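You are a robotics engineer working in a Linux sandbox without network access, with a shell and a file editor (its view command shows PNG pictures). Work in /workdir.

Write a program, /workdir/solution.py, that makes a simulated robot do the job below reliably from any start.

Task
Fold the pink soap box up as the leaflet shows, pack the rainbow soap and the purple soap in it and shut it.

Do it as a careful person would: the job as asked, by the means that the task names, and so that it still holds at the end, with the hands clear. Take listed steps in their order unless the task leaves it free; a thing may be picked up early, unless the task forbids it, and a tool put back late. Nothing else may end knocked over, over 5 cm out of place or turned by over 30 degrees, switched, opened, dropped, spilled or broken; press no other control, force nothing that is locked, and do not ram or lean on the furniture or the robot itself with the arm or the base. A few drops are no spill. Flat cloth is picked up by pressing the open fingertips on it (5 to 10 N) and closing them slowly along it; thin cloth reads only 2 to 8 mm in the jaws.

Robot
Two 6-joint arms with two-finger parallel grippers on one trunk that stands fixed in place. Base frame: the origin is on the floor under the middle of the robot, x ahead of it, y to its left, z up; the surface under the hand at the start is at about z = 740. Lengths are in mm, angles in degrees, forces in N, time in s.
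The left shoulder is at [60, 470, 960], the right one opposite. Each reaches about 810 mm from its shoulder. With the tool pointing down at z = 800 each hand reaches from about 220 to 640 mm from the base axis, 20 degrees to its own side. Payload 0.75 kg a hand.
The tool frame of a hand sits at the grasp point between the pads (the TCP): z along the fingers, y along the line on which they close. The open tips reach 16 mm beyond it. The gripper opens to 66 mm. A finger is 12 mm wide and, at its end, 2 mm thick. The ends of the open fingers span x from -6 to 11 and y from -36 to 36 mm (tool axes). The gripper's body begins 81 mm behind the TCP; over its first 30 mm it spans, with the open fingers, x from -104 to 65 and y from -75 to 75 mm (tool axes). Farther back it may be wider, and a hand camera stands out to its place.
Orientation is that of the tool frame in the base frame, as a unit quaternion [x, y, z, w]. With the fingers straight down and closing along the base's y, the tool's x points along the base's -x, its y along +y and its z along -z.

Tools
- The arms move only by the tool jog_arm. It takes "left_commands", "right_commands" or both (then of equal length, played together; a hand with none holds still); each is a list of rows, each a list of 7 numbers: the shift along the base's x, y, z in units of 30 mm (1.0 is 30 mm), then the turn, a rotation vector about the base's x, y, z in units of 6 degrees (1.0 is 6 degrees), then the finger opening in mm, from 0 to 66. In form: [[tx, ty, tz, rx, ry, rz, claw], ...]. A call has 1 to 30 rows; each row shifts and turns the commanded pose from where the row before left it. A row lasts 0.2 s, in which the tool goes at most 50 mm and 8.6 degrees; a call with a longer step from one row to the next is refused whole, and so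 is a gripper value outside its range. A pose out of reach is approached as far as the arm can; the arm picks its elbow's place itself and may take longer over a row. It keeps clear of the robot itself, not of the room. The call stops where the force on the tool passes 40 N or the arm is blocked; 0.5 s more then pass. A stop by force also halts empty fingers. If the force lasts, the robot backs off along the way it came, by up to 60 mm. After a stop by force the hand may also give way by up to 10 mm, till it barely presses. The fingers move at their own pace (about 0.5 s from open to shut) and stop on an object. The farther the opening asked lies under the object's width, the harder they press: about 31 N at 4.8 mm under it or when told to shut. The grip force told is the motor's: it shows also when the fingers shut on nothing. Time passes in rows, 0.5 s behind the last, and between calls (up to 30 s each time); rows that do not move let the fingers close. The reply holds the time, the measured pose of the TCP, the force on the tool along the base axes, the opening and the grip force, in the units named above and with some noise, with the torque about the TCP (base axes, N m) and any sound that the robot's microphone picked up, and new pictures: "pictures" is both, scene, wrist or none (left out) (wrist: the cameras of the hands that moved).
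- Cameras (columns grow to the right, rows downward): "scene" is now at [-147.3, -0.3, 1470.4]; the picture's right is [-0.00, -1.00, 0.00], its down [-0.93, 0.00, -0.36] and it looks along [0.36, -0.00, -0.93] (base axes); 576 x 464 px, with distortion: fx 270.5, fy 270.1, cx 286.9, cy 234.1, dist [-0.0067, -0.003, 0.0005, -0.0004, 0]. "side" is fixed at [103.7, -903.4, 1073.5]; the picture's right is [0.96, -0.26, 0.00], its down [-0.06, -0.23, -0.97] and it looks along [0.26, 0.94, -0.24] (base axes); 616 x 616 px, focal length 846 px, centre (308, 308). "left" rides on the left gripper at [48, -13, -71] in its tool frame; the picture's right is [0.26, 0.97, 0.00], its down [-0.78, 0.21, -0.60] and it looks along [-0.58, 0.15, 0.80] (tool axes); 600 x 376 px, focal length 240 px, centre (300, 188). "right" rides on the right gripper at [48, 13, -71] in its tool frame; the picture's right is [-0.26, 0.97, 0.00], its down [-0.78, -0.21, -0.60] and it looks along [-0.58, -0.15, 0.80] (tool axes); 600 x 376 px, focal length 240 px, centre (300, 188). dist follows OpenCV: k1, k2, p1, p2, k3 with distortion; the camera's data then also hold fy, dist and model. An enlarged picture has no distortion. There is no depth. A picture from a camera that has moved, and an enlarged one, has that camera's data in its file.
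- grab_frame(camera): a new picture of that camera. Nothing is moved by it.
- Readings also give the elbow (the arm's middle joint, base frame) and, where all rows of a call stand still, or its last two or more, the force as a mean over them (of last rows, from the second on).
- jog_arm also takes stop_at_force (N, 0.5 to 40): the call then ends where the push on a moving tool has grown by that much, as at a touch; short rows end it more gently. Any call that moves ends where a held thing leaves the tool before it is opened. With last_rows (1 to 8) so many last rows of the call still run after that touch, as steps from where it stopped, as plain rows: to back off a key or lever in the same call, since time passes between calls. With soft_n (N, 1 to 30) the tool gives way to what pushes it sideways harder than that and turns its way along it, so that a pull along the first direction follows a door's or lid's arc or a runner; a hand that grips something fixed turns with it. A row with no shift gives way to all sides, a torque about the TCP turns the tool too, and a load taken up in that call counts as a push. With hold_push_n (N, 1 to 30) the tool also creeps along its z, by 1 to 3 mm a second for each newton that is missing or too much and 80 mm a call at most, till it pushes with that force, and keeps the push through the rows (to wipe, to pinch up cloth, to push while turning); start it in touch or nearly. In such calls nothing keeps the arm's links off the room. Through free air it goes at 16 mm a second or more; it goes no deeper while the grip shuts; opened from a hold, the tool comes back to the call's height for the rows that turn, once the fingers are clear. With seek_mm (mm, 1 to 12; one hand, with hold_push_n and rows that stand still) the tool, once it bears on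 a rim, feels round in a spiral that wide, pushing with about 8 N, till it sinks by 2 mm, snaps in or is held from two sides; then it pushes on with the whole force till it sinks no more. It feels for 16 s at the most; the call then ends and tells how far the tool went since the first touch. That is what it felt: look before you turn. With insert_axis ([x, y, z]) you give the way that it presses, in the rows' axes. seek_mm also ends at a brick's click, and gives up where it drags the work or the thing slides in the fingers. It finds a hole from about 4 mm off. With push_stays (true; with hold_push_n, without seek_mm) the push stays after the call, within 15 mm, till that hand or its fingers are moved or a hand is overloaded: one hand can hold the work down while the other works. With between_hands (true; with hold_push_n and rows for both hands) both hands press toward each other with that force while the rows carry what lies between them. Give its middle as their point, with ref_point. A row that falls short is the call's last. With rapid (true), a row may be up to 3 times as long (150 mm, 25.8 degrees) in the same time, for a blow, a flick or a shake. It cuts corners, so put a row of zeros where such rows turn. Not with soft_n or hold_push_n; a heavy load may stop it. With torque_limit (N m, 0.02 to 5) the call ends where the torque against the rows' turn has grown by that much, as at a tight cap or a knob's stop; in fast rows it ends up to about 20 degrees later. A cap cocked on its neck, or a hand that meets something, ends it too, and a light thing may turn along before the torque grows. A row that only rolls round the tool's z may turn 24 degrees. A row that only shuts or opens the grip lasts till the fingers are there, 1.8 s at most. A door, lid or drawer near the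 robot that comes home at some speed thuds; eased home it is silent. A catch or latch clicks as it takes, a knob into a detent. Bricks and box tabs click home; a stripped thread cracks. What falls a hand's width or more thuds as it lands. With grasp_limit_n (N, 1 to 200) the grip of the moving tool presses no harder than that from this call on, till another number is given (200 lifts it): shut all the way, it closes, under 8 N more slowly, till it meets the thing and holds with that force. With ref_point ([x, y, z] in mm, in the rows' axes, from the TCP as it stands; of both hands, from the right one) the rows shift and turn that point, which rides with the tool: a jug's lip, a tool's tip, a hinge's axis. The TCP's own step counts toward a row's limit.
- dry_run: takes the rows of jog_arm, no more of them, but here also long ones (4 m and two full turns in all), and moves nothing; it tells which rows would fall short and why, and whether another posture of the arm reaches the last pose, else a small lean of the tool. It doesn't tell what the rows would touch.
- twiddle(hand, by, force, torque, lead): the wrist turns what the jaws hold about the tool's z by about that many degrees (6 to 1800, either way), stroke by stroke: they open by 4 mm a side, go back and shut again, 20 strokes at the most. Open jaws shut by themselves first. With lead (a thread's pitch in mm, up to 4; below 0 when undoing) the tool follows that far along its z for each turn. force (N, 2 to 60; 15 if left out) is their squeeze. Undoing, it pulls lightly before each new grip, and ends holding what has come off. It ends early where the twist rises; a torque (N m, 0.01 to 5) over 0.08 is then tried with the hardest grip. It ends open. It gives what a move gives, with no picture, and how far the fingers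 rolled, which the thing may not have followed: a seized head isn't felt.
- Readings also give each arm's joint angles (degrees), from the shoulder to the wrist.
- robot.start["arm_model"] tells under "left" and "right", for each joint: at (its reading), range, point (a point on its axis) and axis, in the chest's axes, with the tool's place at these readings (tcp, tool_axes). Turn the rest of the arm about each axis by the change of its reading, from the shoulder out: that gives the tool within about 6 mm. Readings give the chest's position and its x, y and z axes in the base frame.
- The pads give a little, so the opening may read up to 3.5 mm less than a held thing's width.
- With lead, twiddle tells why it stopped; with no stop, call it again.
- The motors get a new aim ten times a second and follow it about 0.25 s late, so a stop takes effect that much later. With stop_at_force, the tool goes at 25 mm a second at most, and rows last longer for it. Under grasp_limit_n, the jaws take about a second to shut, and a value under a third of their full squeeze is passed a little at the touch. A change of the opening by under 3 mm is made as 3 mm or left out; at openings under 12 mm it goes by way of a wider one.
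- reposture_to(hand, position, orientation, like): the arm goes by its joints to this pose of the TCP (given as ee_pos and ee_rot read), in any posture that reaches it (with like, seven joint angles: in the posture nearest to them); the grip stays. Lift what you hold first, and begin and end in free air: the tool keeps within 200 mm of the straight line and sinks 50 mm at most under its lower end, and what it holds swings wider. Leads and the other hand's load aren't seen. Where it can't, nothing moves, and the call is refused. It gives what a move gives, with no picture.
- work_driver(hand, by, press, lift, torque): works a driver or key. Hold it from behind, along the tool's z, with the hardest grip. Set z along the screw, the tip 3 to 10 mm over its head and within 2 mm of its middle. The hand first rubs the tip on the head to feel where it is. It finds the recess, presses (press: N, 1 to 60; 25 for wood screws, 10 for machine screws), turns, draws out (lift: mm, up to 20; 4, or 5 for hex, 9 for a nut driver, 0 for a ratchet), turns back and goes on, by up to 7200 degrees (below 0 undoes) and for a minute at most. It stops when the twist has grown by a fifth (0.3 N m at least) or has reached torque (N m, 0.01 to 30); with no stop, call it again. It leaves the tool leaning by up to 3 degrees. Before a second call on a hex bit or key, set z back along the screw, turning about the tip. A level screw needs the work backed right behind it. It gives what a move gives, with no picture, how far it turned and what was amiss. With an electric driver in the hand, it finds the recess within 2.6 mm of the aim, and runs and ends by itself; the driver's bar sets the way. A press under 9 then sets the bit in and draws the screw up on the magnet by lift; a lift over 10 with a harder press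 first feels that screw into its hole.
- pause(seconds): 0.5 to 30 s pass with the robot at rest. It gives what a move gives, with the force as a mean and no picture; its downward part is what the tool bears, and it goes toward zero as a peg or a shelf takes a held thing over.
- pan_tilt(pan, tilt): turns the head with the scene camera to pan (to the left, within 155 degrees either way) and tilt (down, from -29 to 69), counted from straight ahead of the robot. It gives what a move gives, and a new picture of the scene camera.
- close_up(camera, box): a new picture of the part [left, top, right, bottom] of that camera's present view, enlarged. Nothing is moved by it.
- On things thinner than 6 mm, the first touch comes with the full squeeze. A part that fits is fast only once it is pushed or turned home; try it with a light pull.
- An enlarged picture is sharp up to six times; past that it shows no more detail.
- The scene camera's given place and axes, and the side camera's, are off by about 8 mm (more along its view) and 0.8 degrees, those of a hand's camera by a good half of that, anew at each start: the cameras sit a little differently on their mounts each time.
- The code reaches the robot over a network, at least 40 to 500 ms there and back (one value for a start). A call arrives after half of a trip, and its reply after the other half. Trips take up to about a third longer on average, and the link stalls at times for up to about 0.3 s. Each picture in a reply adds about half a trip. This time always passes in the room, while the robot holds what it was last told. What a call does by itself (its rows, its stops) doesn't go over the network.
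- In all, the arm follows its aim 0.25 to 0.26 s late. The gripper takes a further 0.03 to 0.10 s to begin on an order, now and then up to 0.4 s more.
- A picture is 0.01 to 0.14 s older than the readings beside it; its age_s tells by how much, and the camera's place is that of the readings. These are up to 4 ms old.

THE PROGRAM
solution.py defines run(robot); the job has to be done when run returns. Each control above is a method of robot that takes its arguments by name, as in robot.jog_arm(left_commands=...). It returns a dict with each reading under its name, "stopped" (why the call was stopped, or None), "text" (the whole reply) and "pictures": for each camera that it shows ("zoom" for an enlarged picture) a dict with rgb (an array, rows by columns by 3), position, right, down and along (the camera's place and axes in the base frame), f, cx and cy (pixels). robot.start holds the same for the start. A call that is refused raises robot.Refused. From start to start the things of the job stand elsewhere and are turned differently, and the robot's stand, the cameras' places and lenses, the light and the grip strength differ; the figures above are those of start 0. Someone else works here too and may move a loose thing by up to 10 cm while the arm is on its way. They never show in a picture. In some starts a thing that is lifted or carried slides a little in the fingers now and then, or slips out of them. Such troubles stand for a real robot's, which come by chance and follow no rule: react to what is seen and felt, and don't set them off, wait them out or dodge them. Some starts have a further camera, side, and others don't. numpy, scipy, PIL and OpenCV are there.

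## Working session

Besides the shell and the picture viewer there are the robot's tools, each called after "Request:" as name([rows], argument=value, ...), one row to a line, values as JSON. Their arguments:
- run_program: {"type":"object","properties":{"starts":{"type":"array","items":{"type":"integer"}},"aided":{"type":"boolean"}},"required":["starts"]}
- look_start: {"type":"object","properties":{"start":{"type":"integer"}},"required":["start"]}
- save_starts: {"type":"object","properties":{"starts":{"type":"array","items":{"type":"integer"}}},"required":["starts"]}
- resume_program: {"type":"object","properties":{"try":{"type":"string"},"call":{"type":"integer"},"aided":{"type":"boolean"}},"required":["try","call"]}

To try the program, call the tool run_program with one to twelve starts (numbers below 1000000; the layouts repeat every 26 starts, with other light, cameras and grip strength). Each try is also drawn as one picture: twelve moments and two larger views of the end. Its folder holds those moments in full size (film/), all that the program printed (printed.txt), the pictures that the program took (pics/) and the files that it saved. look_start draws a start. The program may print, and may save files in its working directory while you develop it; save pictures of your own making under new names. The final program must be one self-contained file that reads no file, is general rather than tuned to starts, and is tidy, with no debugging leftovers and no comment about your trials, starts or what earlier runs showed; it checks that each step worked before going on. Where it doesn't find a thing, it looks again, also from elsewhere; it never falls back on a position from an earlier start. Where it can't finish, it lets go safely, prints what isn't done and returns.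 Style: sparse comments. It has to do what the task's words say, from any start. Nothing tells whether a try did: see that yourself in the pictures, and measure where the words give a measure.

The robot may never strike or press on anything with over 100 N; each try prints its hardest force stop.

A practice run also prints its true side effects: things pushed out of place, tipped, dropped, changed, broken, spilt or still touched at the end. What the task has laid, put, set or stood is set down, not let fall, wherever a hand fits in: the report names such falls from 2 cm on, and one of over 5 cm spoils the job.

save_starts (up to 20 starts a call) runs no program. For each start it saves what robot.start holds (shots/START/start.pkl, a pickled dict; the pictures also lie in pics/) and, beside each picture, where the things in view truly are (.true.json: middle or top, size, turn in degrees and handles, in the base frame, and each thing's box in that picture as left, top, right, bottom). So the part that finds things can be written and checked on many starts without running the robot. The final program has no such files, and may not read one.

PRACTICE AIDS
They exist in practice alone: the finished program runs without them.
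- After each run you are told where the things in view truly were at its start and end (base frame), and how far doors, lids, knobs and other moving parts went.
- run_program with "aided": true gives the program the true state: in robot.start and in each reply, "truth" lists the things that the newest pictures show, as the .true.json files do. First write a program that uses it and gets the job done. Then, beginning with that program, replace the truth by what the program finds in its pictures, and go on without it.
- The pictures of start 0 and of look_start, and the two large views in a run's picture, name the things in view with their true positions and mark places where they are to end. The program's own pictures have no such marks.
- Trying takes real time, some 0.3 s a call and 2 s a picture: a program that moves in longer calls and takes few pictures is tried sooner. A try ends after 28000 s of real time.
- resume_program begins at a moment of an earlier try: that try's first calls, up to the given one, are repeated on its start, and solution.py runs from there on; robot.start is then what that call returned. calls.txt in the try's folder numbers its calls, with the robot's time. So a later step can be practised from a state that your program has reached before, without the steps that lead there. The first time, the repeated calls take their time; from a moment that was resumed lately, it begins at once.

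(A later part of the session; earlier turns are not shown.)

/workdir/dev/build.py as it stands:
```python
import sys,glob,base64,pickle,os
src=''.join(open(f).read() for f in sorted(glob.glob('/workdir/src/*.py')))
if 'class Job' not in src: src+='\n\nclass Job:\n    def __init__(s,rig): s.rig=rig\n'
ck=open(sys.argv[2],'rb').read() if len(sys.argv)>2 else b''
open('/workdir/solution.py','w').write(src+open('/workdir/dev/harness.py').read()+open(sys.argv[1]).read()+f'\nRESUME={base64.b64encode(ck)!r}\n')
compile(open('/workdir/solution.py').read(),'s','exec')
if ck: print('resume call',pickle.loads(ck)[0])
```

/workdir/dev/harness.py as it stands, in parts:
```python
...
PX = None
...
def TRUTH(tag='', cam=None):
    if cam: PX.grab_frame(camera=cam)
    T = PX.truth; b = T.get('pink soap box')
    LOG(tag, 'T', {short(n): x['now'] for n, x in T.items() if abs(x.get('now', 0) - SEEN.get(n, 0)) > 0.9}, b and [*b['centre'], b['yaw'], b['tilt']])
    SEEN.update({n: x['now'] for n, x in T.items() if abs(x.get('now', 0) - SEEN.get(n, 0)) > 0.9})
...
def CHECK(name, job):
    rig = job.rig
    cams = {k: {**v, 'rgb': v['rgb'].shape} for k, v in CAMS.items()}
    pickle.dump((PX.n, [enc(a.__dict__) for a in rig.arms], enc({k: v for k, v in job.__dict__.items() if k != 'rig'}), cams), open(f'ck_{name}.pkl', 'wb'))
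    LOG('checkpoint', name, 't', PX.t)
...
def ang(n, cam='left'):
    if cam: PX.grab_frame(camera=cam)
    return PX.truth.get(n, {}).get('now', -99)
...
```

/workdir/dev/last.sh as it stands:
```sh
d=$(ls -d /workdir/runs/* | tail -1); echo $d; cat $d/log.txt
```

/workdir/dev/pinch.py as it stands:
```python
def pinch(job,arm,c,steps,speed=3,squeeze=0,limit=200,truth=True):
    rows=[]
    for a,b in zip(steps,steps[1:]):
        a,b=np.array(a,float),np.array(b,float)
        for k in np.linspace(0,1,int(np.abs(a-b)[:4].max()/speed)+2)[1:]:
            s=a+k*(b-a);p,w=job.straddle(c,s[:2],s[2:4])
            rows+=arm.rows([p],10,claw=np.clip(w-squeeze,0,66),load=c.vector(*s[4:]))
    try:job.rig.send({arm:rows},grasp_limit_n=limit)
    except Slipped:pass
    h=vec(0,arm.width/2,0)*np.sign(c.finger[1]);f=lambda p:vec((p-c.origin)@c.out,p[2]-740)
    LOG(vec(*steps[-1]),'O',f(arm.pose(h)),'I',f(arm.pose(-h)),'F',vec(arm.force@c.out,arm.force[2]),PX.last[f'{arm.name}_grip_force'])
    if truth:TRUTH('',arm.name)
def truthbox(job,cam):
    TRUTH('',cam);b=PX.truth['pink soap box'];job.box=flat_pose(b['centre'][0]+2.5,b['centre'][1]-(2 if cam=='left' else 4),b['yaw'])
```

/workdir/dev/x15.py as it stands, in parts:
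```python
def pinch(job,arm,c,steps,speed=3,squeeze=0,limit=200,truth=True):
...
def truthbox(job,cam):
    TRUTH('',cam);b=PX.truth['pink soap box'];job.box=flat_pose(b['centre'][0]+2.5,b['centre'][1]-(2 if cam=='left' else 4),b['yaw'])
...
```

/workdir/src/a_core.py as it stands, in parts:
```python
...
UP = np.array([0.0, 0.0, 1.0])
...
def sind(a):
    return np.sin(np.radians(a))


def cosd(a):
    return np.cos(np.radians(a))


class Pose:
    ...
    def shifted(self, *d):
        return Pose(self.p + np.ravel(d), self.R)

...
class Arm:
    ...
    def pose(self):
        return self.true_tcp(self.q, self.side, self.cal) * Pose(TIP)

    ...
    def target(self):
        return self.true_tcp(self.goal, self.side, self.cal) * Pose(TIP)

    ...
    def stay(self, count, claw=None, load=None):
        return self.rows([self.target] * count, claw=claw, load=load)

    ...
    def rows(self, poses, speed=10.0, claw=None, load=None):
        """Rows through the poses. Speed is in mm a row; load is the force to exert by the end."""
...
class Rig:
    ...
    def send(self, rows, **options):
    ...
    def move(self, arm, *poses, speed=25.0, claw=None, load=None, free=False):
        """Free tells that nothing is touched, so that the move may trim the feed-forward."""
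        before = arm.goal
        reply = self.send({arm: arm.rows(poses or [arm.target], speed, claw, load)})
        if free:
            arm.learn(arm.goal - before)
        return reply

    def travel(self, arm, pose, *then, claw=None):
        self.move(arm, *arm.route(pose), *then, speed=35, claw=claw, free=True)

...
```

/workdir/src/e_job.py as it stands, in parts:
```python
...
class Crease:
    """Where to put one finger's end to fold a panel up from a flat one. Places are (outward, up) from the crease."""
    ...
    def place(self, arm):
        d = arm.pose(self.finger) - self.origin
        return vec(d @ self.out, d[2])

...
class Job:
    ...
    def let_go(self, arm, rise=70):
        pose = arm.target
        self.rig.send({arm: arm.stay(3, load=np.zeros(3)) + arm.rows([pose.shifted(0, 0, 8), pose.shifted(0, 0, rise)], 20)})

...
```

```bash
cd /workdir && sh dev/last.sh | sed 's/  */ /g'
```

```text
/workdir/runs/042_start9
#247 T {IW:99.0 WT:79.7 FW:89.2 LBE:85.8 RBE:85.8 LS:88.0 LFE:89.4 RFE:89.4 RS:88.0} [344.0 54.0 741.0 -25.0 0]
#250 [ 33.1 0. -32.9 4. 0. -3. ] O [32.7 -1.5] I [-33.1 2.2] F [2.4 3.4] 0.1
#251 [ 33.1 0. -32.9 3.5 0. -20. ] O [32.3 -1.9] I [-32.9 1.5] F [ 0.9 18.5] 0.1
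#252 [ 28.1 0. -32.9 3. -2. -20. ] O [26.2 -1.6] I [-28.1 0.7] F [11.1 20.3] 10.0
#253 [ 28.1 0. -32.9 3. -2. -20. ] O [26.1 -1.4] I [-28.2 0.7] F [11.2 20.8] 9.5
#254 [ 27.7 4.9 -32.9 3. -2. -20. ] O [26. 2.7] I [-28.1 0.6] F [11.1 19.6] 10.0
#255 T {LLW:9.3} [343.0 53.0 741.0 -25.0 0]
#256 [ 25.5 11.9 -32.9 3. -2. -20. ] O [24.3 8.7] I [-28.2 0.6] F [13.4 20.3] 10.4
#257 [ 21.5 18.1 -32.9 3. -2. -20. ] O [21. 14.7] I [-28.2 0.7] F [16.7 22.5] 13.3
#258 [ 16.1 23. -32.9 3. -2. -20. ] O [15.9 19.5] I [-28.6 0.8] F [18.3 24.5] 11.8
#259 T {LLW:50.9} [343.0 53.0 741.0 -25.0 0]
#261 [ 32.1 16.9 -32.9 3. 0. -20. ] O [32.2 14.6] I [-31.3 1. ] F [-2.8 10.8] 0.0
#262 T {LLW:24.7} [344.0 51.0 741.0 -26.0 0]
#263 [ 32.1 2. -32.9 3. 0. -20. ] O [34.6 -0. ] I [-31.3 0.6] F [-6. 8.3] 0.1
#264 [ 26.1 2. -32.9 3. -2. -16. ] O [24.7 0.1] I [-28.7 0.6] F [10.7 18.5] 0.0
#265 T {} [344.0 51.0 741.0 -26.0 0]
#266 [ 26.1 2. -32.9 3. -2. -16. ] O [24.6 0.3] I [-28.8 0.7] F [11.5 17.8] 0.0
#267 T {} [344.0 51.0 741.0 -26.0 0]
#268 [ 24.4 6.7 -32.9 3. -2. -16. ] O [20.6 4.1] I [-28.9 0.7] F [10.2 16.3] 0.1
#269 T {LLW:30.5} [344.0 51.0 741.0 -26.0 0]
#270 [ 20.5 12.3 -32.9 3. -2. -16. ] O [18.1 9.2] I [-28.8 0.6] F [12.3 17.2] 2.7
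#271 T {LLW:42.1} [344.0 51.0 741.0 -26.0 0]
#272 [ 14. 16.6 -32.9 3. -2. -16. ] O [14.8 13.4] I [-27.6 0.9] F [17.1 19.7] 5.3
#273 T {LLW:54.2} [344.0 51.0 741.0 -26.0 0]
#274 [ 4.8 18.3 -32.9 3. -2. -16. ] O [ 2.7 13. ] I [-27.2 0.8] F [17.3 17.8] 0.1
#275 T {LLW:85.2} [344.0 51.0 741.0 -26.0 0]
#276 [ -4.9 19.4 -36.9 3. -4.8 -14. ] O [-3.3 16.8] I [-34.3 0.8] F [25.1 20.9] 0.0
#277 T {} [345.0 49.0 741.0 -28.0 0]
#278 [-10.8 16.7 -41.9 3. -4.3 -14. ] O [-15.7 13.3] I [-45.3 1.1] F [-1.4 5.9] 0.1
#279 T {LLW:109.8} [345.0 49.0 741.0 -28.0 0]
#280 [-15.3 12.1 -45.9 3. -3.5 -14. ] O [-16.4 10.3] I [-47.7 1.1] F [-0.6 7.9] 1.6
#281 T {LLW:114.3} [345.0 49.0 741.0 -28.0 0]
#282 [-18. 6.2 -47.9 3. -2.5 -14. ] O [-20.7 6. ] I [-50.4 2.8] F [-4.6 5.7] 0.8
#283 T {LLW:146.3} [345.0 49.0 741.0 -28.0 0]
#285 held T {} [345.0 49.0 741.0 -28.0 0]
#287 rest T {BW:1.4 LLW:84.6} [345.0 49.0 741.0 -28.0 0]
#288 T {} [345.0 49.0 741.0 -28.0 0]
#291 [ 33.1 0. -32.9 4. 0. -3. ] O [30.2 -2.1] I [-35.3 2.5] F [-7.9 7.3] 0.1
#292 [ 33.1 0. -32.9 3.5 0. -20. ] O [30.1 -2.7] I [-35.1 0.9] F [ 7.4 10. ] 0.0
#293 [ 28.1 0. -32.9 3. -2. -20. ] O [26.8 -2.2] I [-31.1 0.3] F [17.1 6.7] 12.2
#294 [ 28.1 0. -32.9 3. -2. -20. ] O [26.5 -2.4] I [-31.3 0.2] F [16.3 6.5] 12.7
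#295 [ 27.7 4.9 -32.9 3. -2. -20. ] O [24.4 1.8] I [-33.2 0.4] F [19.8 6.8] 12.0
#296 T {RLW:9.5 BW:0.2} [344.0 50.0 741.0 -27.0 0]
#297 [ 25.5 11.9 -32.9 3. -2. -20. ] O [18.4 8.2] I [-32.9 0.8] F [18.2 7. ] 6.9
#298 [ 21.5 18.1 -32.9 3. -2. -20. ] O [13.5 12.8] I [-33.6 0.7] F [18.1 6.4] 6.4
#299 [ 16.1 23. -32.9 3. -2. -20. ] O [ 3.2 15.3] I [-35.5 0.9] F [11.7 9.3] 0.2
#300 T {RLW:11.5} [341.0 51.0 741.0 -25.0 0]
#302 [ 32.1 16.9 -32.9 3. 0. -20. ] O [22.2 11.7] I [-41.5 0.5] F [-16.2 25.7] 2.3
#303 T {} [341.0 51.0 741.0 -25.0 0]
#304 [ 32.1 2. -32.9 3. 0. -20. ] O [23.7 -2.6] I [-41.3 0.3] F [-20.3 26. ] 2.1
#305 [ 26.1 2. -32.9 3. -2. -16. ] O [15.7 -2.5] I [-38.7 -0. ] F [ 4.8 10.4] 4.9
#306 T {RLW:12.5} [342.0 51.0 741.0 -25.0 0]
#307 [ 26.1 2. -32.9 3. -2. -16. ] O [15.6 -2.3] I [-38.7 0. ] F [ 4.1 10.6] 4.5
#308 T {} [342.0 51.0 741.0 -25.0 0]
#309 [ 24.4 6.7 -32.9 3. -2. -16. ] O [14.7 2.7] I [-37. 0.6] F [8. 9.3] 4.9
#310 T {RLW:22.4} [342.0 51.0 741.0 -25.0 0]
#311 [ 20.5 12.3 -32.9 3. -2. -16. ] O [12.8 7.9] I [-35.2 0.5] F [13.6 6.8] 3.5
#312 T {RLW:34.7} [341.0 51.0 741.0 -25.0 0]
#313 [ 14. 16.6 -32.9 3. -2. -16. ] O [ 7.2 12.2] I [-34.8 1. ] F [18.3 3.7] 3.9
#314 T {RLW:45.2} [341.0 51.0 741.0 -24.0 0]
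#315 [ 4.8 18.3 -32.9 3. -2. -16. ] O [-0. 15.5] I [-33.1 2.6] F [16.6 5. ] 6.0
#316 T {RLW:54.7} [340.0 52.0 741.0 -22.0 0]
#317 [ -4.9 19.4 -36.9 3. -4.8 -14. ] O [-8.3 20.4] I [-41.1 4.3] F [12.2 9.1] 5.1
#318 T {RLW:75.1} [339.0 52.0 741.0 -22.0 0]
#319 [-10.8 16.7 -41.9 3. -4.3 -14. ] O [-15.1 13.5] I [-45.2 1. ] F [ 1.4 16.2] 0.0
#320 T {RLW:92.7} [339.0 52.0 741.0 -22.0 0]
#321 [-15.3 12.1 -45.9 3. -3.5 -14. ] O [-18.6 8.7] I [-46.7 0.9] F [ 2.8 12.4] 0.0
#322 T {RLW:99.7} [339.0 52.0 741.0 -22.0 0]
#323 [-18. 6.2 -47.9 3. -2.5 -14. ] O [-18.4 3.9] I [-48. 0.7] F [ 3.3 10.9] 0.1
#324 T {RLW:94.7} [339.0 52.0 741.0 -22.0 0]
#326 held T {RLW:93.6} [339.0 52.0 741.0 -22.0 0]
#328 rest T {RLW:52.8} [339.0 52.0 741.0 -22.0 0]
#328 Traceback (most recent call last):
 File "solution.py", line 841, in run
 experiment(job)
 ~~~~~~~~~~^^^^^
 File "solution.py", line 889, in experiment
 onehand(job,L,'right lid wing',4,90);truthbox(job,'left')
 ~~~~~~~^^^^^^^^^^^^^^^^^^^^^^^^^^^^^
 File "solution.py", line 883, in onehand
 assert ang(name,None)>80
 ^^^^^^^^^^^^^^^^^
AssertionError
```

```bash
cd /workdir && cp dev/pinch.py dev/x15.py; cat >> dev/x15.py <<'E'
def seat(job,arm,c,u,D):
    rig=job.rig;P=lambda u,z,lean:c.pose(u,z,lean)
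    rig.move(arm,P(u+8,22,8),speed=12,claw=66,load=np.zeros(3),free=True)
    rig.send({arm:arm.rows([P(u+8,0.5,8)],5,load=-1*UP)+arm.rows([P(u-4,0.5,8)],3)+arm.rows([P(u-4,0,2.5)],1.5,load=-4*UP)+arm.stay(4,load=-D*UP)})
    c.origin=c.origin+(c.place(arm)[0]-u)*c.out
def onehand(job,arm,name,along,roll,top,D=20,H=13,ff=5):
    rig=job.rig;c=Crease(job.box,name,along,4,roll,66);Lg=c.length
    rig.travel(arm,c.pose(Lg+8,70),claw=66)
    go=lambda a,b,**k:pinch(job,arm,c,[a,b],**k)
    seat(job,arm,c,Lg,D);TRUTH('seat',arm.name);i=Lg-66;last=(Lg,0,i,3,0,-D)
    for a in(0,10,30,55):
        s=(Lg*cosd(a),Lg*sind(a),i,3,-ff,-D);go(last,s,squeeze=5,limit=H,speed=2,truth=a in(10,55));last=s
    c.origin=c.origin+(c.place(arm)[0]+(arm.width-66)/2*.93-last[0])*c.out
    PX.pause(seconds=2)
    s=(Lg,Lg*.7,i,3,0,-D/2);go(last,s,truth=False);last=s
    rig.move(arm,arm.target.shifted(0,0,8),load=np.zeros(3),speed=3)
    u=Lg*cosd(24)+.6-(Lg*sind(24))*.12;seat(job,arm,c,u,D);TRUTH('seat',arm.name);i=u-66;last=(u,0,i,3,0,-D)
    r=17
    for a in(24,36,52,70,90,105):
        z=min(Lg*(sind(a)-sind(24))*1.15,r);d=Lg*sind(a)-z;u=Lg*cosd(a)+1.5*sind(a)+d*np.tan(np.arctan2(z-3,Lg*cosd(a)-i)-.08)
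        s=(u,z,i,3,-ff,-D);go(last,s,squeeze=3,limit=H+3);last=s
    for a in np.linspace(105,top,5)[1:]:
        s=(r*cosd(a)+1.5*sind(a),r*sind(a)+3*(1-cosd(a))/2,i,3,-ff*sind(a),-D);go(last,s,squeeze=2);last=s
    PX.pause(seconds=4);TRUTH('held',arm.name)
    rig.move(arm,arm.target.shifted(0,0,15),arm.target.shifted(0,0,80),load=np.zeros(3),speed=10,claw=40);TRUTH('rest',arm.name)
    assert ang(name,None)>70
def experiment(job):
    rig=job.rig;L,R=rig.arms
    job.let_go(L);rig.move(L,L.target.shifted(40,100,20));rig.move(R,R.target.shifted(0,-100,20));truthbox(job,'left')
    onehand(job,L,'left lid wing',4,-90,170);truthbox(job,'left')
    onehand(job,L,'right lid wing',4,90,170);truthbox(job,'left')
    CHECK('wings',job)
E
python3 dev/build.py dev/x15.py runs/034_start9/ck_rolled.pkl
```

```text
resume call 242
```

Request:
resume_program(try="034_start9", call=242, aided=true)

```text
start 9: the program ran to its end; ended at 463 s after 44 calls; force stops 0; side effects: none; picture: runs/043_start9/film.png
truly, at the start (base frame, mm): pink soap box middle [322.0, 53.0, 741.0], turned -87.0 degrees; rainbow soap middle [406.0, -261.0, 758.0], turned -165.0 degrees; pink soap box inside top [323.0, 53.0, 743.0], turned -87.0 degrees; purple soap middle [424.0, -355.0, 758.0], turned -172.0 degrees; soap board middle [415.0, -308.0, 743.0], turned -169.0 degrees; pink soap box right front ear middle [256.0, -54.0, 741.0], turned to 0.0 degrees (shut 90.0, open 0.0); pink soap box front wall middle [252.0, 50.0, 741.0], turned to -0.0 degrees (shut 90.0, open 0.0); pink soap box right side middle [326.0, -52.0, 741.0], turned to 0.0 degrees (shut 90.0, open 0.0); pink soap box wall top middle [231.0, 49.0, 741.0], turned to -0.0 degrees (shut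 90.0, open 0.0); pink soap box inner wall middle [210.0, 48.0, 741.0], turned to -0.0 degrees (shut 90.0, open 0.0); pink soap box right back ear middle [395.0, -48.0, 741.0], turned to 0.0 degrees (shut 90.0, open 0.0); pink soap box back wall middle [391.0, 56.0, 741.0], turned to -0.0 degrees (shut 90.0, open 0.0); pink soap box left front ear middle [247.0, 154.0, 741.0], turned to 0.0 degrees (shut 90.0, open 0.0); pink soap box left side middle [317.0, 158.0, 741.0], turned to 0.0 degrees (shut 90.0, open 0.0); pink soap box right lid wing middle [462.0, -36.0, 741.0], turned to 0.0 degrees (shut 90.0, open 0.0); pink soap box lid middle [456.0, 59.0, 741.0], turned to -0.0 degrees (shut 90.0, open 0.0)
truly, at the end (base frame, mm): pink soap box middle [362.0, 45.0, 742.0], turned -27.0 degrees; rainbow soap middle [406.0, -261.0, 758.0], turned -165.0 degrees; pink soap box inside top [363.0, 47.0, 743.0], turned -27.0 degrees; purple soap middle [424.0, -355.0, 758.0], turned -172.0 degrees; pink soap box left lid wing middle [339.0, 210.0, 742.0], turned to 1.5 degrees (shut 90.0, open 0.0); pink soap box lid middle [423.0, 165.0, 742.0], turned to 0.0 degrees (shut 90.0, open 0.0); pink soap box wall top middle [340.0, 2.0, 778.0], turned to 79.7 degrees (shut 90.0, open 0.0); pink soap box left back ear middle [325.0, 119.0, 760.0], turned to 85.8 degrees (shut 90.0, open 0.0); pink soap box lid flap middle [450.0, 218.0, 742.0], turned to 0.2 degrees (shut 90.0, open 0.0); pink soap box front wall middle [339.0, -1.0, 760.0], turned to 89.2 degrees (shut 90.0, open 0.0); pink soap box right front ear middle [398.0, -28.0, 760.0], turned to 89.4 degrees (shut 90.0, open 0.0); pink soap box inner wall middle [342.0, 5.0, 761.0], turned to 99.0 degrees (shut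 90.0, open 0.0); pink soap box back wall middle [394.0, 107.0, 742.0], turned to -0.0 degrees (shut 90.0, open 0.0); pink soap box left front ear middle [282.0, 31.0, 760.0], turned to 89.4 degrees (shut 90.0, open 0.0); pink soap box left side middle [284.0, 84.0, 760.0], turned to 88.0 degrees (shut 90.0, open 0.0); pink soap box right side middle [440.0, 6.0, 760.0], turned to 88.0 degrees (shut 90.0, open 0.0)
truly, parts that move: pink soap box right front ear turns from 90 (shut) to 0 (open) degrees: 0 at the start, 0 to 89.4 on the way, 89.4 at the end; pink soap box front wall turns from 90 (shut) to 0 (open) degrees: -0 at the start, -0 to 89.2 on the way, 89.2 at the end; pink soap box right side turns from 90 (shut) to 0 (open) degrees: 0 at the start, 0 to 88 on the way, 88 at the end; pink soap box wall top turns from 90 (shut) to 0 (open) degrees: -0 at the start, -0 to 79.7 on the way, 79.7 at the end; pink soap box inner wall turns from 90 (shut) to 0 (open) degrees: -0 at the start, -0 to 99 on the way, 99 at the end; pink soap box right back ear turns from 90 (shut) to 0 (open) degrees: 0 at the start, 0 to 85.8 on the way, 85.8 at the end; pink soap box back wall turns from 90 (shut) to 0 (open) degrees: -0 at the start, -0.1 to 0.1 on the way, -0 at the end; pink soap box left front ear turns from 90 (shut) to 0 (open) degrees: 0 at the start, 0 to 89.4 on the way, 89.4 at the end
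EXC
```

```bash
cd /workdir && sh dev/last.sh | sed 's/  */ /g'
```

```text
/workdir/runs/043_start9
#246 T {WT:79.7 RFE:89.4 FW:89.2 IW:99.0 LFE:89.4 RS:88.0 LBE:85.8} [344.0 55.0 742.0 -25.0 0]
#250 seat T {LS:88.0} [345.0 54.0 742.0 -26.0 0]
#251 [ 28.1 0. -37.9 3. -5. -20. ] O [27.2 -1.8] I [-34.5 0.8] F [ 0.6 15.8] 2.5
#252 [ 27.7 4.9 -37.9 3. -5. -20. ] O [22.6 1.5] I [-38.5 0.6] F [11. 17.6] 1.6
#253 T {LLW:7.2} [348.0 52.0 742.0 -26.0 0]
#254 [ 24.3 14.1 -37.9 3. -5. -20. ] O [17.1 9.7] I [-38.8 0.8] F [11.8 18.3] 0.0
#255 [ 16.1 23. -37.9 3. -5. -20. ] O [ 8.4 17.6] I [-40.6 0.9] F [12.5 18.4] 0.0
#256 T {LLW:0.4} [350.0 51.0 742.0 -26.0 0]
#258 [ 28.1 19.7 -37.9 3. 0. -10. ] O [25. 17.1] I [-38.4 1.3] F [-8.2 0.7] 0.3
#262 seat T {} [355.0 48.0 742.0 -27.0 0]
#263 [ 24.8 0. -41.1 3. -5. -20. ] O [24.3 -1.8] I [-41. 1.5] F [-3.3 7.5] 0.3
#264 T {} [355.0 48.0 742.0 -27.0 0]
#265 [ 23.2 5.9 -41.1 3. -5. -20. ] O [19.4 2.8] I [-42. 0.9] F [11. 17.2] 0.1
#266 T {LLW:1.7} [357.0 46.0 742.0 -27.0 0]
#267 [ 19.3 12.3 -41.1 3. -5. -20. ] O [13.8 8.3] I [-42.7 0.8] F [10.7 17.3] 0.0
#268 T {} [358.0 46.0 742.0 -27.0 0]
#269 [ 12.8 17. -41.1 3. -5. -20. ] O [ 6.9 12.8] I [-44.2 0.7] F [11.5 19. ] 0.0
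#270 T {} [360.0 45.0 742.0 -27.0 0]
#271 [ 4.3 17. -41.1 3. -5. -20. ] O [-2.2 12.4] I [-43.8 0.7] F [13.4 19.6] 0.0
#272 T {} [359.0 45.0 742.0 -27.0 0]
#273 [ -2.5 17. -41.1 3. -5. -20. ] O [-8.7 12.8] I [-44.8 0.7] F [12.8 20.3] 0.1
#274 T {} [360.0 45.0 742.0 -27.0 0]
#275 [ -7.5 16.8 -41.1 3. -4.3 -20. ] O [-14.7 12.1] I [-44.7 0.9] F [12.4 20.4] 0.0
#276 T {RBE:85.8} [361.0 45.0 742.0 -27.0 0]
#277 [-11.5 14.1 -41.1 3. -3.4 -20. ] O [-17.5 10.1] I [-44.2 1. ] F [-3.6 9.5] 0.1
#278 T {} [360.0 45.0 742.0 -27.0 0]
#279 [-14.6 10.4 -41.1 3. -2.2 -20. ] O [-19.3 7.1] I [-43.5 1. ] F [-5.5 7.7] 0.0
#280 T {} [360.0 45.0 742.0 -27.0 0]
#281 [-16.5 5.9 -41.1 3. -0.9 -20. ] O [-20. 3.3] I [-42. 1.] F [-9.4 6.7] 1.4
#282 T {} [359.0 46.0 742.0 -27.0 0]
#284 held T {} [359.0 46.0 742.0 -27.0 0]
#286 rest T {} [362.0 45.0 742.0 -27.0 0]
#286 Traceback (most recent call last):
 File "solution.py", line 841, in run
 experiment(job)
 ~~~~~~~~~~^^^^^
 File "solution.py", line 894, in experiment
 onehand(job,L,'left lid wing',4,-90,170);truthbox(job,'left')
 ~~~~~~~^^^^^^^^^^^^^^^^^^^^^^^^^^^^^^^^^
 File "solution.py", line 890, in onehand
 assert ang(name,None)>70
 ^^^^^^^^^^^^^^^^^
AssertionError
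```

```bash
cd /workdir; ls; ls src dev; wc -l src/*.py; cat src/a_core.py
```

```text
dev
pics
runs
shots
solution.py
src
start0
dev:
a3.py
a3b.py
a4.py
a5.py
a6.py
a7.py
build.py
e1.py
e2.py
e3.py
e4.py
g1.py
geo.py
harness.py
last.sh
lay.py
lay2.py
lib0.py
m.png
mont.py
pinch.py
rect.py
t_find.py
tv.py
vis0.py
x1.py
x10.py
x11.py
x12.py
x13.py
x14.py
x15.py
x2.py
x3.py
x4.py
x5.py
x6.py
x7.py
x8.py
x9.py

src:
a_core.py
b_vision.py
c_calib.py
e_job.py
  349 src/a_core.py
  174 src/b_vision.py
   83 src/c_calib.py
  165 src/e_job.py
  771 total
"""Folds the pink mailer box, packs both soaps and shuts the lid."""
from contextlib import suppress

import cv2
import numpy as np
from scipy.optimize import least_squares
from scipy.spatial.transform import Rotation

TABLE = 740.0
UP = np.array([0.0, 0.0, 1.0])
TIP = np.array([2.7, 0.0, 16.0])  # middle between the finger ends, tool frame


class Failed(Exception):
    pass


class Slipped(Failed):
    pass


def vec(*v):
    return np.array(v, float)


def unit(v):
    return np.asarray(v, float) / np.linalg.norm(v)


def cross(a, b):
    return vec(a[1] * b[2] - a[2] * b[1], a[2] * b[0] - a[0] * b[2], a[0] * b[1] - a[1] * b[0])


def exp3(w):
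    return cv2.Rodrigues(np.asarray(w, float))[0]


def log3(R):
    v = vec(R[2, 1] - R[1, 2], R[0, 2] - R[2, 0], R[1, 0] - R[0, 1]) / 2
    s, c = np.linalg.norm(v), (np.trace(R) - 1) / 2
    if c < -0.99:
        return Rotation.from_matrix(R).as_rotvec()
    return v if s < 1e-9 else v * np.arctan2(s, c) / s


def turn(axis, degrees):
    return exp3(unit(axis) * np.radians(degrees))


def wrap(degrees):
    return (degrees + 180) % 360 - 180


def sind(a):
    return np.sin(np.radians(a))


def cosd(a):
    return np.cos(np.radians(a))


class Pose:
    def __init__(self, p, R=np.eye(3)):
        self.p, self.R = np.array(p, float), R

    def __mul__(self, other):
        return Pose(self.p + self.R @ other.p, self.R @ other.R)

    def __call__(self, points):
        return np.asarray(points, float) @ self.R.T + self.p

    def inv(self):
        return Pose(-self.R.T @ self.p, self.R.T)

    def shifted(self, *d):
        return Pose(self.p + np.ravel(d), self.R)

    def to(self, other):
        return np.r_[other.p - self.p, log3(other.R @ self.R.T)]

    def step(self, d):
        return Pose(self.p + d[:3], exp3(d[3:]) @ self.R)

    def swung(self, point, axis, degrees):
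        R = turn(axis, degrees)
        return Pose(point + R @ (self.p - point), R @ self.R)

    @property
    def yaw(self):
        return np.degrees(np.arctan2(self.R[1, 0], self.R[0, 0]))


def flat_pose(x, y, yaw):
    return Pose([x, y, TABLE], turn(UP, yaw))


def aim(heading, lean, roll=0.0):
    """Tool axes for fingers that lean from straight down toward a heading.

    At roll 0 the jaws close crosswise to the heading, with the camera below the fingers.
    """
    return turn(UP, heading) @ turn((0, 1, 0), 180 - lean) @ turn(UP, roll)


class Arm:
    """Kinematics, calibration and friction feed-forward of one arm. Poses are those of the finger ends."""

    JOINTS = [0, 1, 3, 4, 5, 6]
    BAND = np.radians([0.2, 0.55, 0.45, 0.15, 0.18, 0.15])
    BAND_PER_NM = np.radians([0, 0.075, 0, 0, 0, 0])
    SAG_PER_NM = np.radians([0, 0.17, 0.085, 0, 0, 0])
    STIFFNESS = vec(140, 260, 230, 60, 60, 30)
    # joint zeros, link lag, link sag (degrees), camera shift (mm), camera turn (degrees)
    CAL_MEAN = np.r_[np.zeros(6), -0.05, -0.15, -0.15, -0.12, -0.05, -0.1, np.zeros(8)]
    CAL_SD = np.r_[1, 1, 1, 2.5, 2.5, 2.5, np.full(6, 0.05), 0.06, 0.15, np.full(3, 4.0), np.full(3, 0.35)]

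    def __init__(self, start, name):
        model, chest = start["arm_model"][name], np.array(start["chest position"])
        self.name, self.sign = name, 1 if name == "left" else -1
        self.zero = np.radians(model["at"])[self.JOINTS]
        self.limits = np.radians(model["range"])[self.JOINTS]
        self.points = np.array(model["point"])[self.JOINTS] + chest
        self.axes = np.array([unit(model["axis"][j]) for j in self.JOINTS])
        axes = Rotation.from_matrix(np.array(model["tool_axes"]).T).as_matrix()
        self.home = Pose(model["tcp"] + chest, axes)
        self.cal = self.CAL_MEAN.copy()
        self.side = np.zeros(6)
        self.read(start)
        self.claw = 66.0
        self.trim = np.zeros(18)  # offset of the command, friction band, local rest
        self.trim_cov = np.diag(np.radians([0] * 6 + [0.1, 0.2, 0.1] + [0.06] * 9) ** 2)
        self.restart(self.q - self.SAG_PER_NM * self.gravity(self.q))

    def read(self, reply):
        get = lambda key: np.array(reply[f"{self.name}_{key}"], float)
        tcp = Pose(get("ee_pos"), Rotation.from_quat(get("ee_rot")).as_matrix())
        self.q = self.ik(tcp, np.radians(get("joint angles"))[self.JOINTS])[0]
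        self.force, self.width = get("ft_force"), float(get("gripper_width"))

    def restart(self, commanded):
        """Begins anew from a guess at the commanded angles; the filter finds what is off."""
        self.goal, self.load, self.strain = self.q.copy(), np.zeros(3), np.zeros(6)
        self.sent = self.fk(commanded)[0]
        self.trim[:6] = self.trim_cov[:6] = self.trim_cov[:, :6] = 0
        self.trim_cov[:6, :6] = np.diag(np.r_[2, 2, 6, np.radians([0.7] * 3)] ** 2)

    def fk(self, q):
        R, t, axes, points = np.eye(3), np.zeros(3), [], []
        for axis, point, angle in zip(self.axes, self.points, q - self.zero):
            axes.append(R @ axis)
            points.append(R @ point + t)
            R = R @ exp3(axis * angle)
            t = points[-1] - R @ point
        return Pose(t, R) * self.home, np.array(axes), np.array(points)

    def jacobian(self, q, offset=np.zeros(3)):
        tcp, axes, points = self.fk(q)
        return tcp, np.r_[np.cross(axes, tcp(offset) - points).T, axes.T]

    def ik(self, tcp, q):
        weight = vec(1, 1, 1, 200, 200, 200)
        for _ in range(40):
            now, J = self.jacobian(q)
            error, J = now.to(tcp) * weight, J * weight[:, None]
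            if np.linalg.norm(error) < 0.02:
                break
            d = np.linalg.solve(J.T @ J + 4 * np.eye(6), J.T @ error)
            q = np.clip(q + d * min(1, 0.3 / np.abs(d).max()), *self.limits.T)
        return q, np.linalg.norm(error)

    def gravity(self, q):
        tcp, axes, p = self.fk(q)
        fore = 0.9 * (p[2] + p[4]) / 2 + 0.3 * p[5] + 0.7 * tcp((0, 0, -100))
        moments = fore + 0.8 * (p[1] + p[2]) / 2 - 2.7 * p[1], fore - 1.9 * p[2]
        return vec(0, *[-0.0098 * axes[j + 1] @ cross(m, UP) for j, m in enumerate(moments)], 0, 0, 0)

    def slack(self, gravity, side, cal):
        sag = vec(0, cal[12] * (gravity[1] - 7.5), cal[13] * (gravity[2] - 4), 0, 0, 0)
        return np.radians(cal[:6] + cal[6:12] * side + sag)

    def true_tcp(self, q, side, cal):
        return self.fk(q + self.slack(self.gravity(q), side, cal))[0]

    @property
    def pose(self):
        return self.true_tcp(self.q, self.side, self.cal) * Pose(TIP)

    @property
    def target(self):
        return self.true_tcp(self.goal, self.side, self.cal) * Pose(TIP)

    def camera(self, mount, q=None, side=None, cal=None):
        q, side, cal = (self.q, self.side, self.cal) if q is None else (q, side, cal)
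        return self.true_tcp(q, side, cal) * mount.step(np.r_[cal[14:17], np.radians(cal[17:])])

    def trim_matrix(self, q, side):
        tcp, J = self.jacobian(q)
        weight = vec(1, 1, 1, 200, 200, 200)
        J = J * weight[:, None]
        inverse = np.linalg.solve(J.T @ J + 400 * np.eye(6), J.T) * weight
        return np.c_[inverse[:, :3], inverse[:, 3:] @ tcp.R, np.diag(side), np.eye(6)]

    def motor_aim(self, q, side, load):
        g = self.gravity(q)
        push = self.jacobian(q, TIP)[1][:3].T @ load / 1000 / self.STIFFNESS
        band = self.BAND + self.BAND_PER_NM * np.abs(g)
        return q + band * side - self.SAG_PER_NM * g + push + self.strain + self.trim_matrix(q, side) @ self.trim

    def learn(self, moved):
        """After a move through free air, what is left of the error trims the feed-forward."""
        drift = np.radians(0.1) * min(1.0, np.abs(moved).max() / 0.3 + 0.2)
        self.trim_cov[12:, 12:] += np.eye(6) * drift ** 2
        sliding = np.abs(self.side) > 0.99
        if sliding.any():
            H = self.trim_matrix(self.goal, self.side)[sliding]
            gain = self.trim_cov @ H.T @ np.linalg.inv(H @ self.trim_cov @ H.T + np.eye(len(H)) * np.radians(0.07) ** 2)
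            self.trim += gain @ np.clip((self.goal - self.q)[sliding], -0.03, 0.03)
            self.trim_cov -= gain @ H @ self.trim_cov

    def absorb(self, limit):
        """What the joints lag behind under a load is kept as a lead of the command, up to a force."""
        strain = self.strain + self.goal - self.q
        J = self.jacobian(self.q, TIP)[1][:3]
        force = np.linalg.solve(J @ (J / self.STIFFNESS).T / 1000, J @ strain)
        self.strain, self.goal = strain * min(1, limit / (np.linalg.norm(force) + 1e-6)), self.q.copy()
        return np.linalg.norm(force)

    def trace(self, poses, speed):
        """Link angles along straight lines through the poses."""
        now, path = self.target, []
        q = self.goal + self.slack(self.gravity(self.goal), self.side, self.cal)
        for pose in poses:
            d = now.to(pose)
            n = int(np.ceil(max(np.linalg.norm(d[:3]) / speed, np.linalg.norm(d[3:]) / min(0.1, speed / 90), 1e-3)))
            for k in range(1, n + 1):
                q, miss = self.ik(now.step(d * k / n) * Pose(-TIP), q)
                if miss > 3:
                    raise Failed(f"the {self.name} hand can't reach {pose.p.round()}")
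                path.append(q)
            now = pose
        return path

    def solve(self, pose):
        """Joint angles for a pose in the usual posture, or None."""
        heading = np.arctan2(*(pose.p - self.points[0])[1::-1]) * self.axes[0][2]
        for roll in (0, 2, -2):
            q, miss = self.ik(pose * Pose(-TIP), vec(heading, 0.5, 1, 0, 1.2, roll))
            if miss < 1 and q[4] > 0.15 and abs(q[3]) < 2.6:
                return q
        return None

    def route(self, pose):
        """Poses along a straight line, with the wrist turning the way that its joints allow."""
        end, start = self.solve(pose), self.target.p
        if end is None:
            raise Failed(f"the {self.name} hand can't reach {pose.p.round()}")
        parts = np.linspace(0, 1, int(np.abs(end - self.goal).max() / 0.4) + 2)[1:-1]
        return [Pose(start + k * (pose.p - start), self.fk(self.goal + k * (end - self.goal))[0].R) for k in parts] + [pose]

    def stay(self, count, claw=None, load=None):
        return self.rows([self.target] * count, claw=claw, load=load)

    def row(self, q):
        tcp = self.fk(q)[0]
        d, self.sent = self.sent.to(tcp), tcp
        n = int(max(np.linalg.norm(d[:3]) / 48, np.degrees(np.linalg.norm(d[3:])) / 8.4)) + 1
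        return [[*map(float, d[:3] / 30 / n), *map(float, np.degrees(d[3:]) / 6 / n), float(self.claw)]] * n

    def rows(self, poses, speed=10.0, claw=None, load=None):
        """Rows through the poses. Speed is in mm a row; load is the force to exert by the end."""
        rows, path = [], self.trace(poses, speed)
        link = self.goal + self.slack(self.gravity(self.goal), self.side, self.cal)
        load0, load1 = self.load, self.load if load is None else np.array(load, float)
        self.claw = self.claw if claw is None else claw
        relax = 0 if load is None else self.strain / len(path)
        for k, q in enumerate(path):
            side = np.clip(self.side + (q - link) / np.radians(0.05), -1, 1)
            # Joints that turn back are first taken across their dead band.
            if np.abs(side - self.side)[:3].max() > 1 and np.abs(q - link).max() < 0.04:
                here = link - self.slack(self.gravity(self.goal), side, self.cal)
                rows += self.row(self.motor_aim(here, side, self.load))
            self.side, link = side, q
            self.load, self.strain = load0 + (load1 - load0) * (k + 1) / len(path), self.strain - relax
            self.goal = q - self.slack(self.gravity(self.goal), side, self.cal)
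            rows += self.row(self.motor_aim(self.goal, side, self.load))
        return rows


class Rig:
    def __init__(self, robot):
        self.robot = robot
        self.left, self.right = Arm(robot.start, "left"), Arm(robot.start, "right")
        self.arms = self.left, self.right

    @staticmethod
    def pad(rows):
        length = max(map(len, rows.values()))
        for arm, own in rows.items():
            own += [[0.0] * 6 + [float(arm.claw)]] * (length - len(own))
        return length

    def send(self, rows, **options):
        for k in range(0, self.pad(rows), 30):
            reply = self.robot.jog_arm(**{f"{arm.name}_commands": own[k:k + 30] for arm, own in rows.items()}, **options)
            for arm in self.arms:
                arm.read(reply)
            if reply["stopped"]:
                for arm in rows:
                    arm.restart(arm.q)
                LOG("STOP", reply["stopped"][:110])  #DEV
                raise (Slipped if "left the tool" in reply["stopped"] else Failed)(reply["stopped"])
        return reply

    def move(self, arm, *poses, speed=25.0, claw=None, load=None, free=False):
        """Free tells that nothing is touched, so that the move may trim the feed-forward."""
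        before = arm.goal
        reply = self.send({arm: arm.rows(poses or [arm.target], speed, claw, load)})
        if free:
            arm.learn(arm.goal - before)
        return reply

    def travel(self, arm, pose, *then, claw=None):
        self.move(arm, *arm.route(pose), *then, speed=35, claw=claw, free=True)

    def move_both(self, left, right, speed=25.0, claw=None, load=None, free=False):
        """Both hands pass the poses of their equally long lists in step."""
        before, rows = [arm.goal for arm in self.arms], {arm: [] for arm in self.arms}
        for poses in zip(left, right):
            for arm, pose in zip(self.arms, poses):
                rows[arm] += arm.rows([pose], speed, claw, load)
            self.pad(rows)
        self.send(rows)
        for arm, goal in zip(self.arms if free else [], before):
            arm.learn(arm.goal - goal)

    def servo(self, arm, pose, limit=10, claw=None, tolerance=1.5, tries=3):
        """Goes to a pose against a load that isn't known. Gives the distance that is left."""
        for _ in range(tries):
            force = arm.absorb(limit)
            with suppress(Slipped):
                self.move(arm, pose, speed=5, claw=claw)
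            miss = np.linalg.norm(arm.pose.p - pose.p)
            self.servoed = force, _  #DEV
            if miss < tolerance:
                break
        return miss

    def grab(self, camera):
        return View(self.robot.grab_frame(camera=camera)["pictures"][camera])
```

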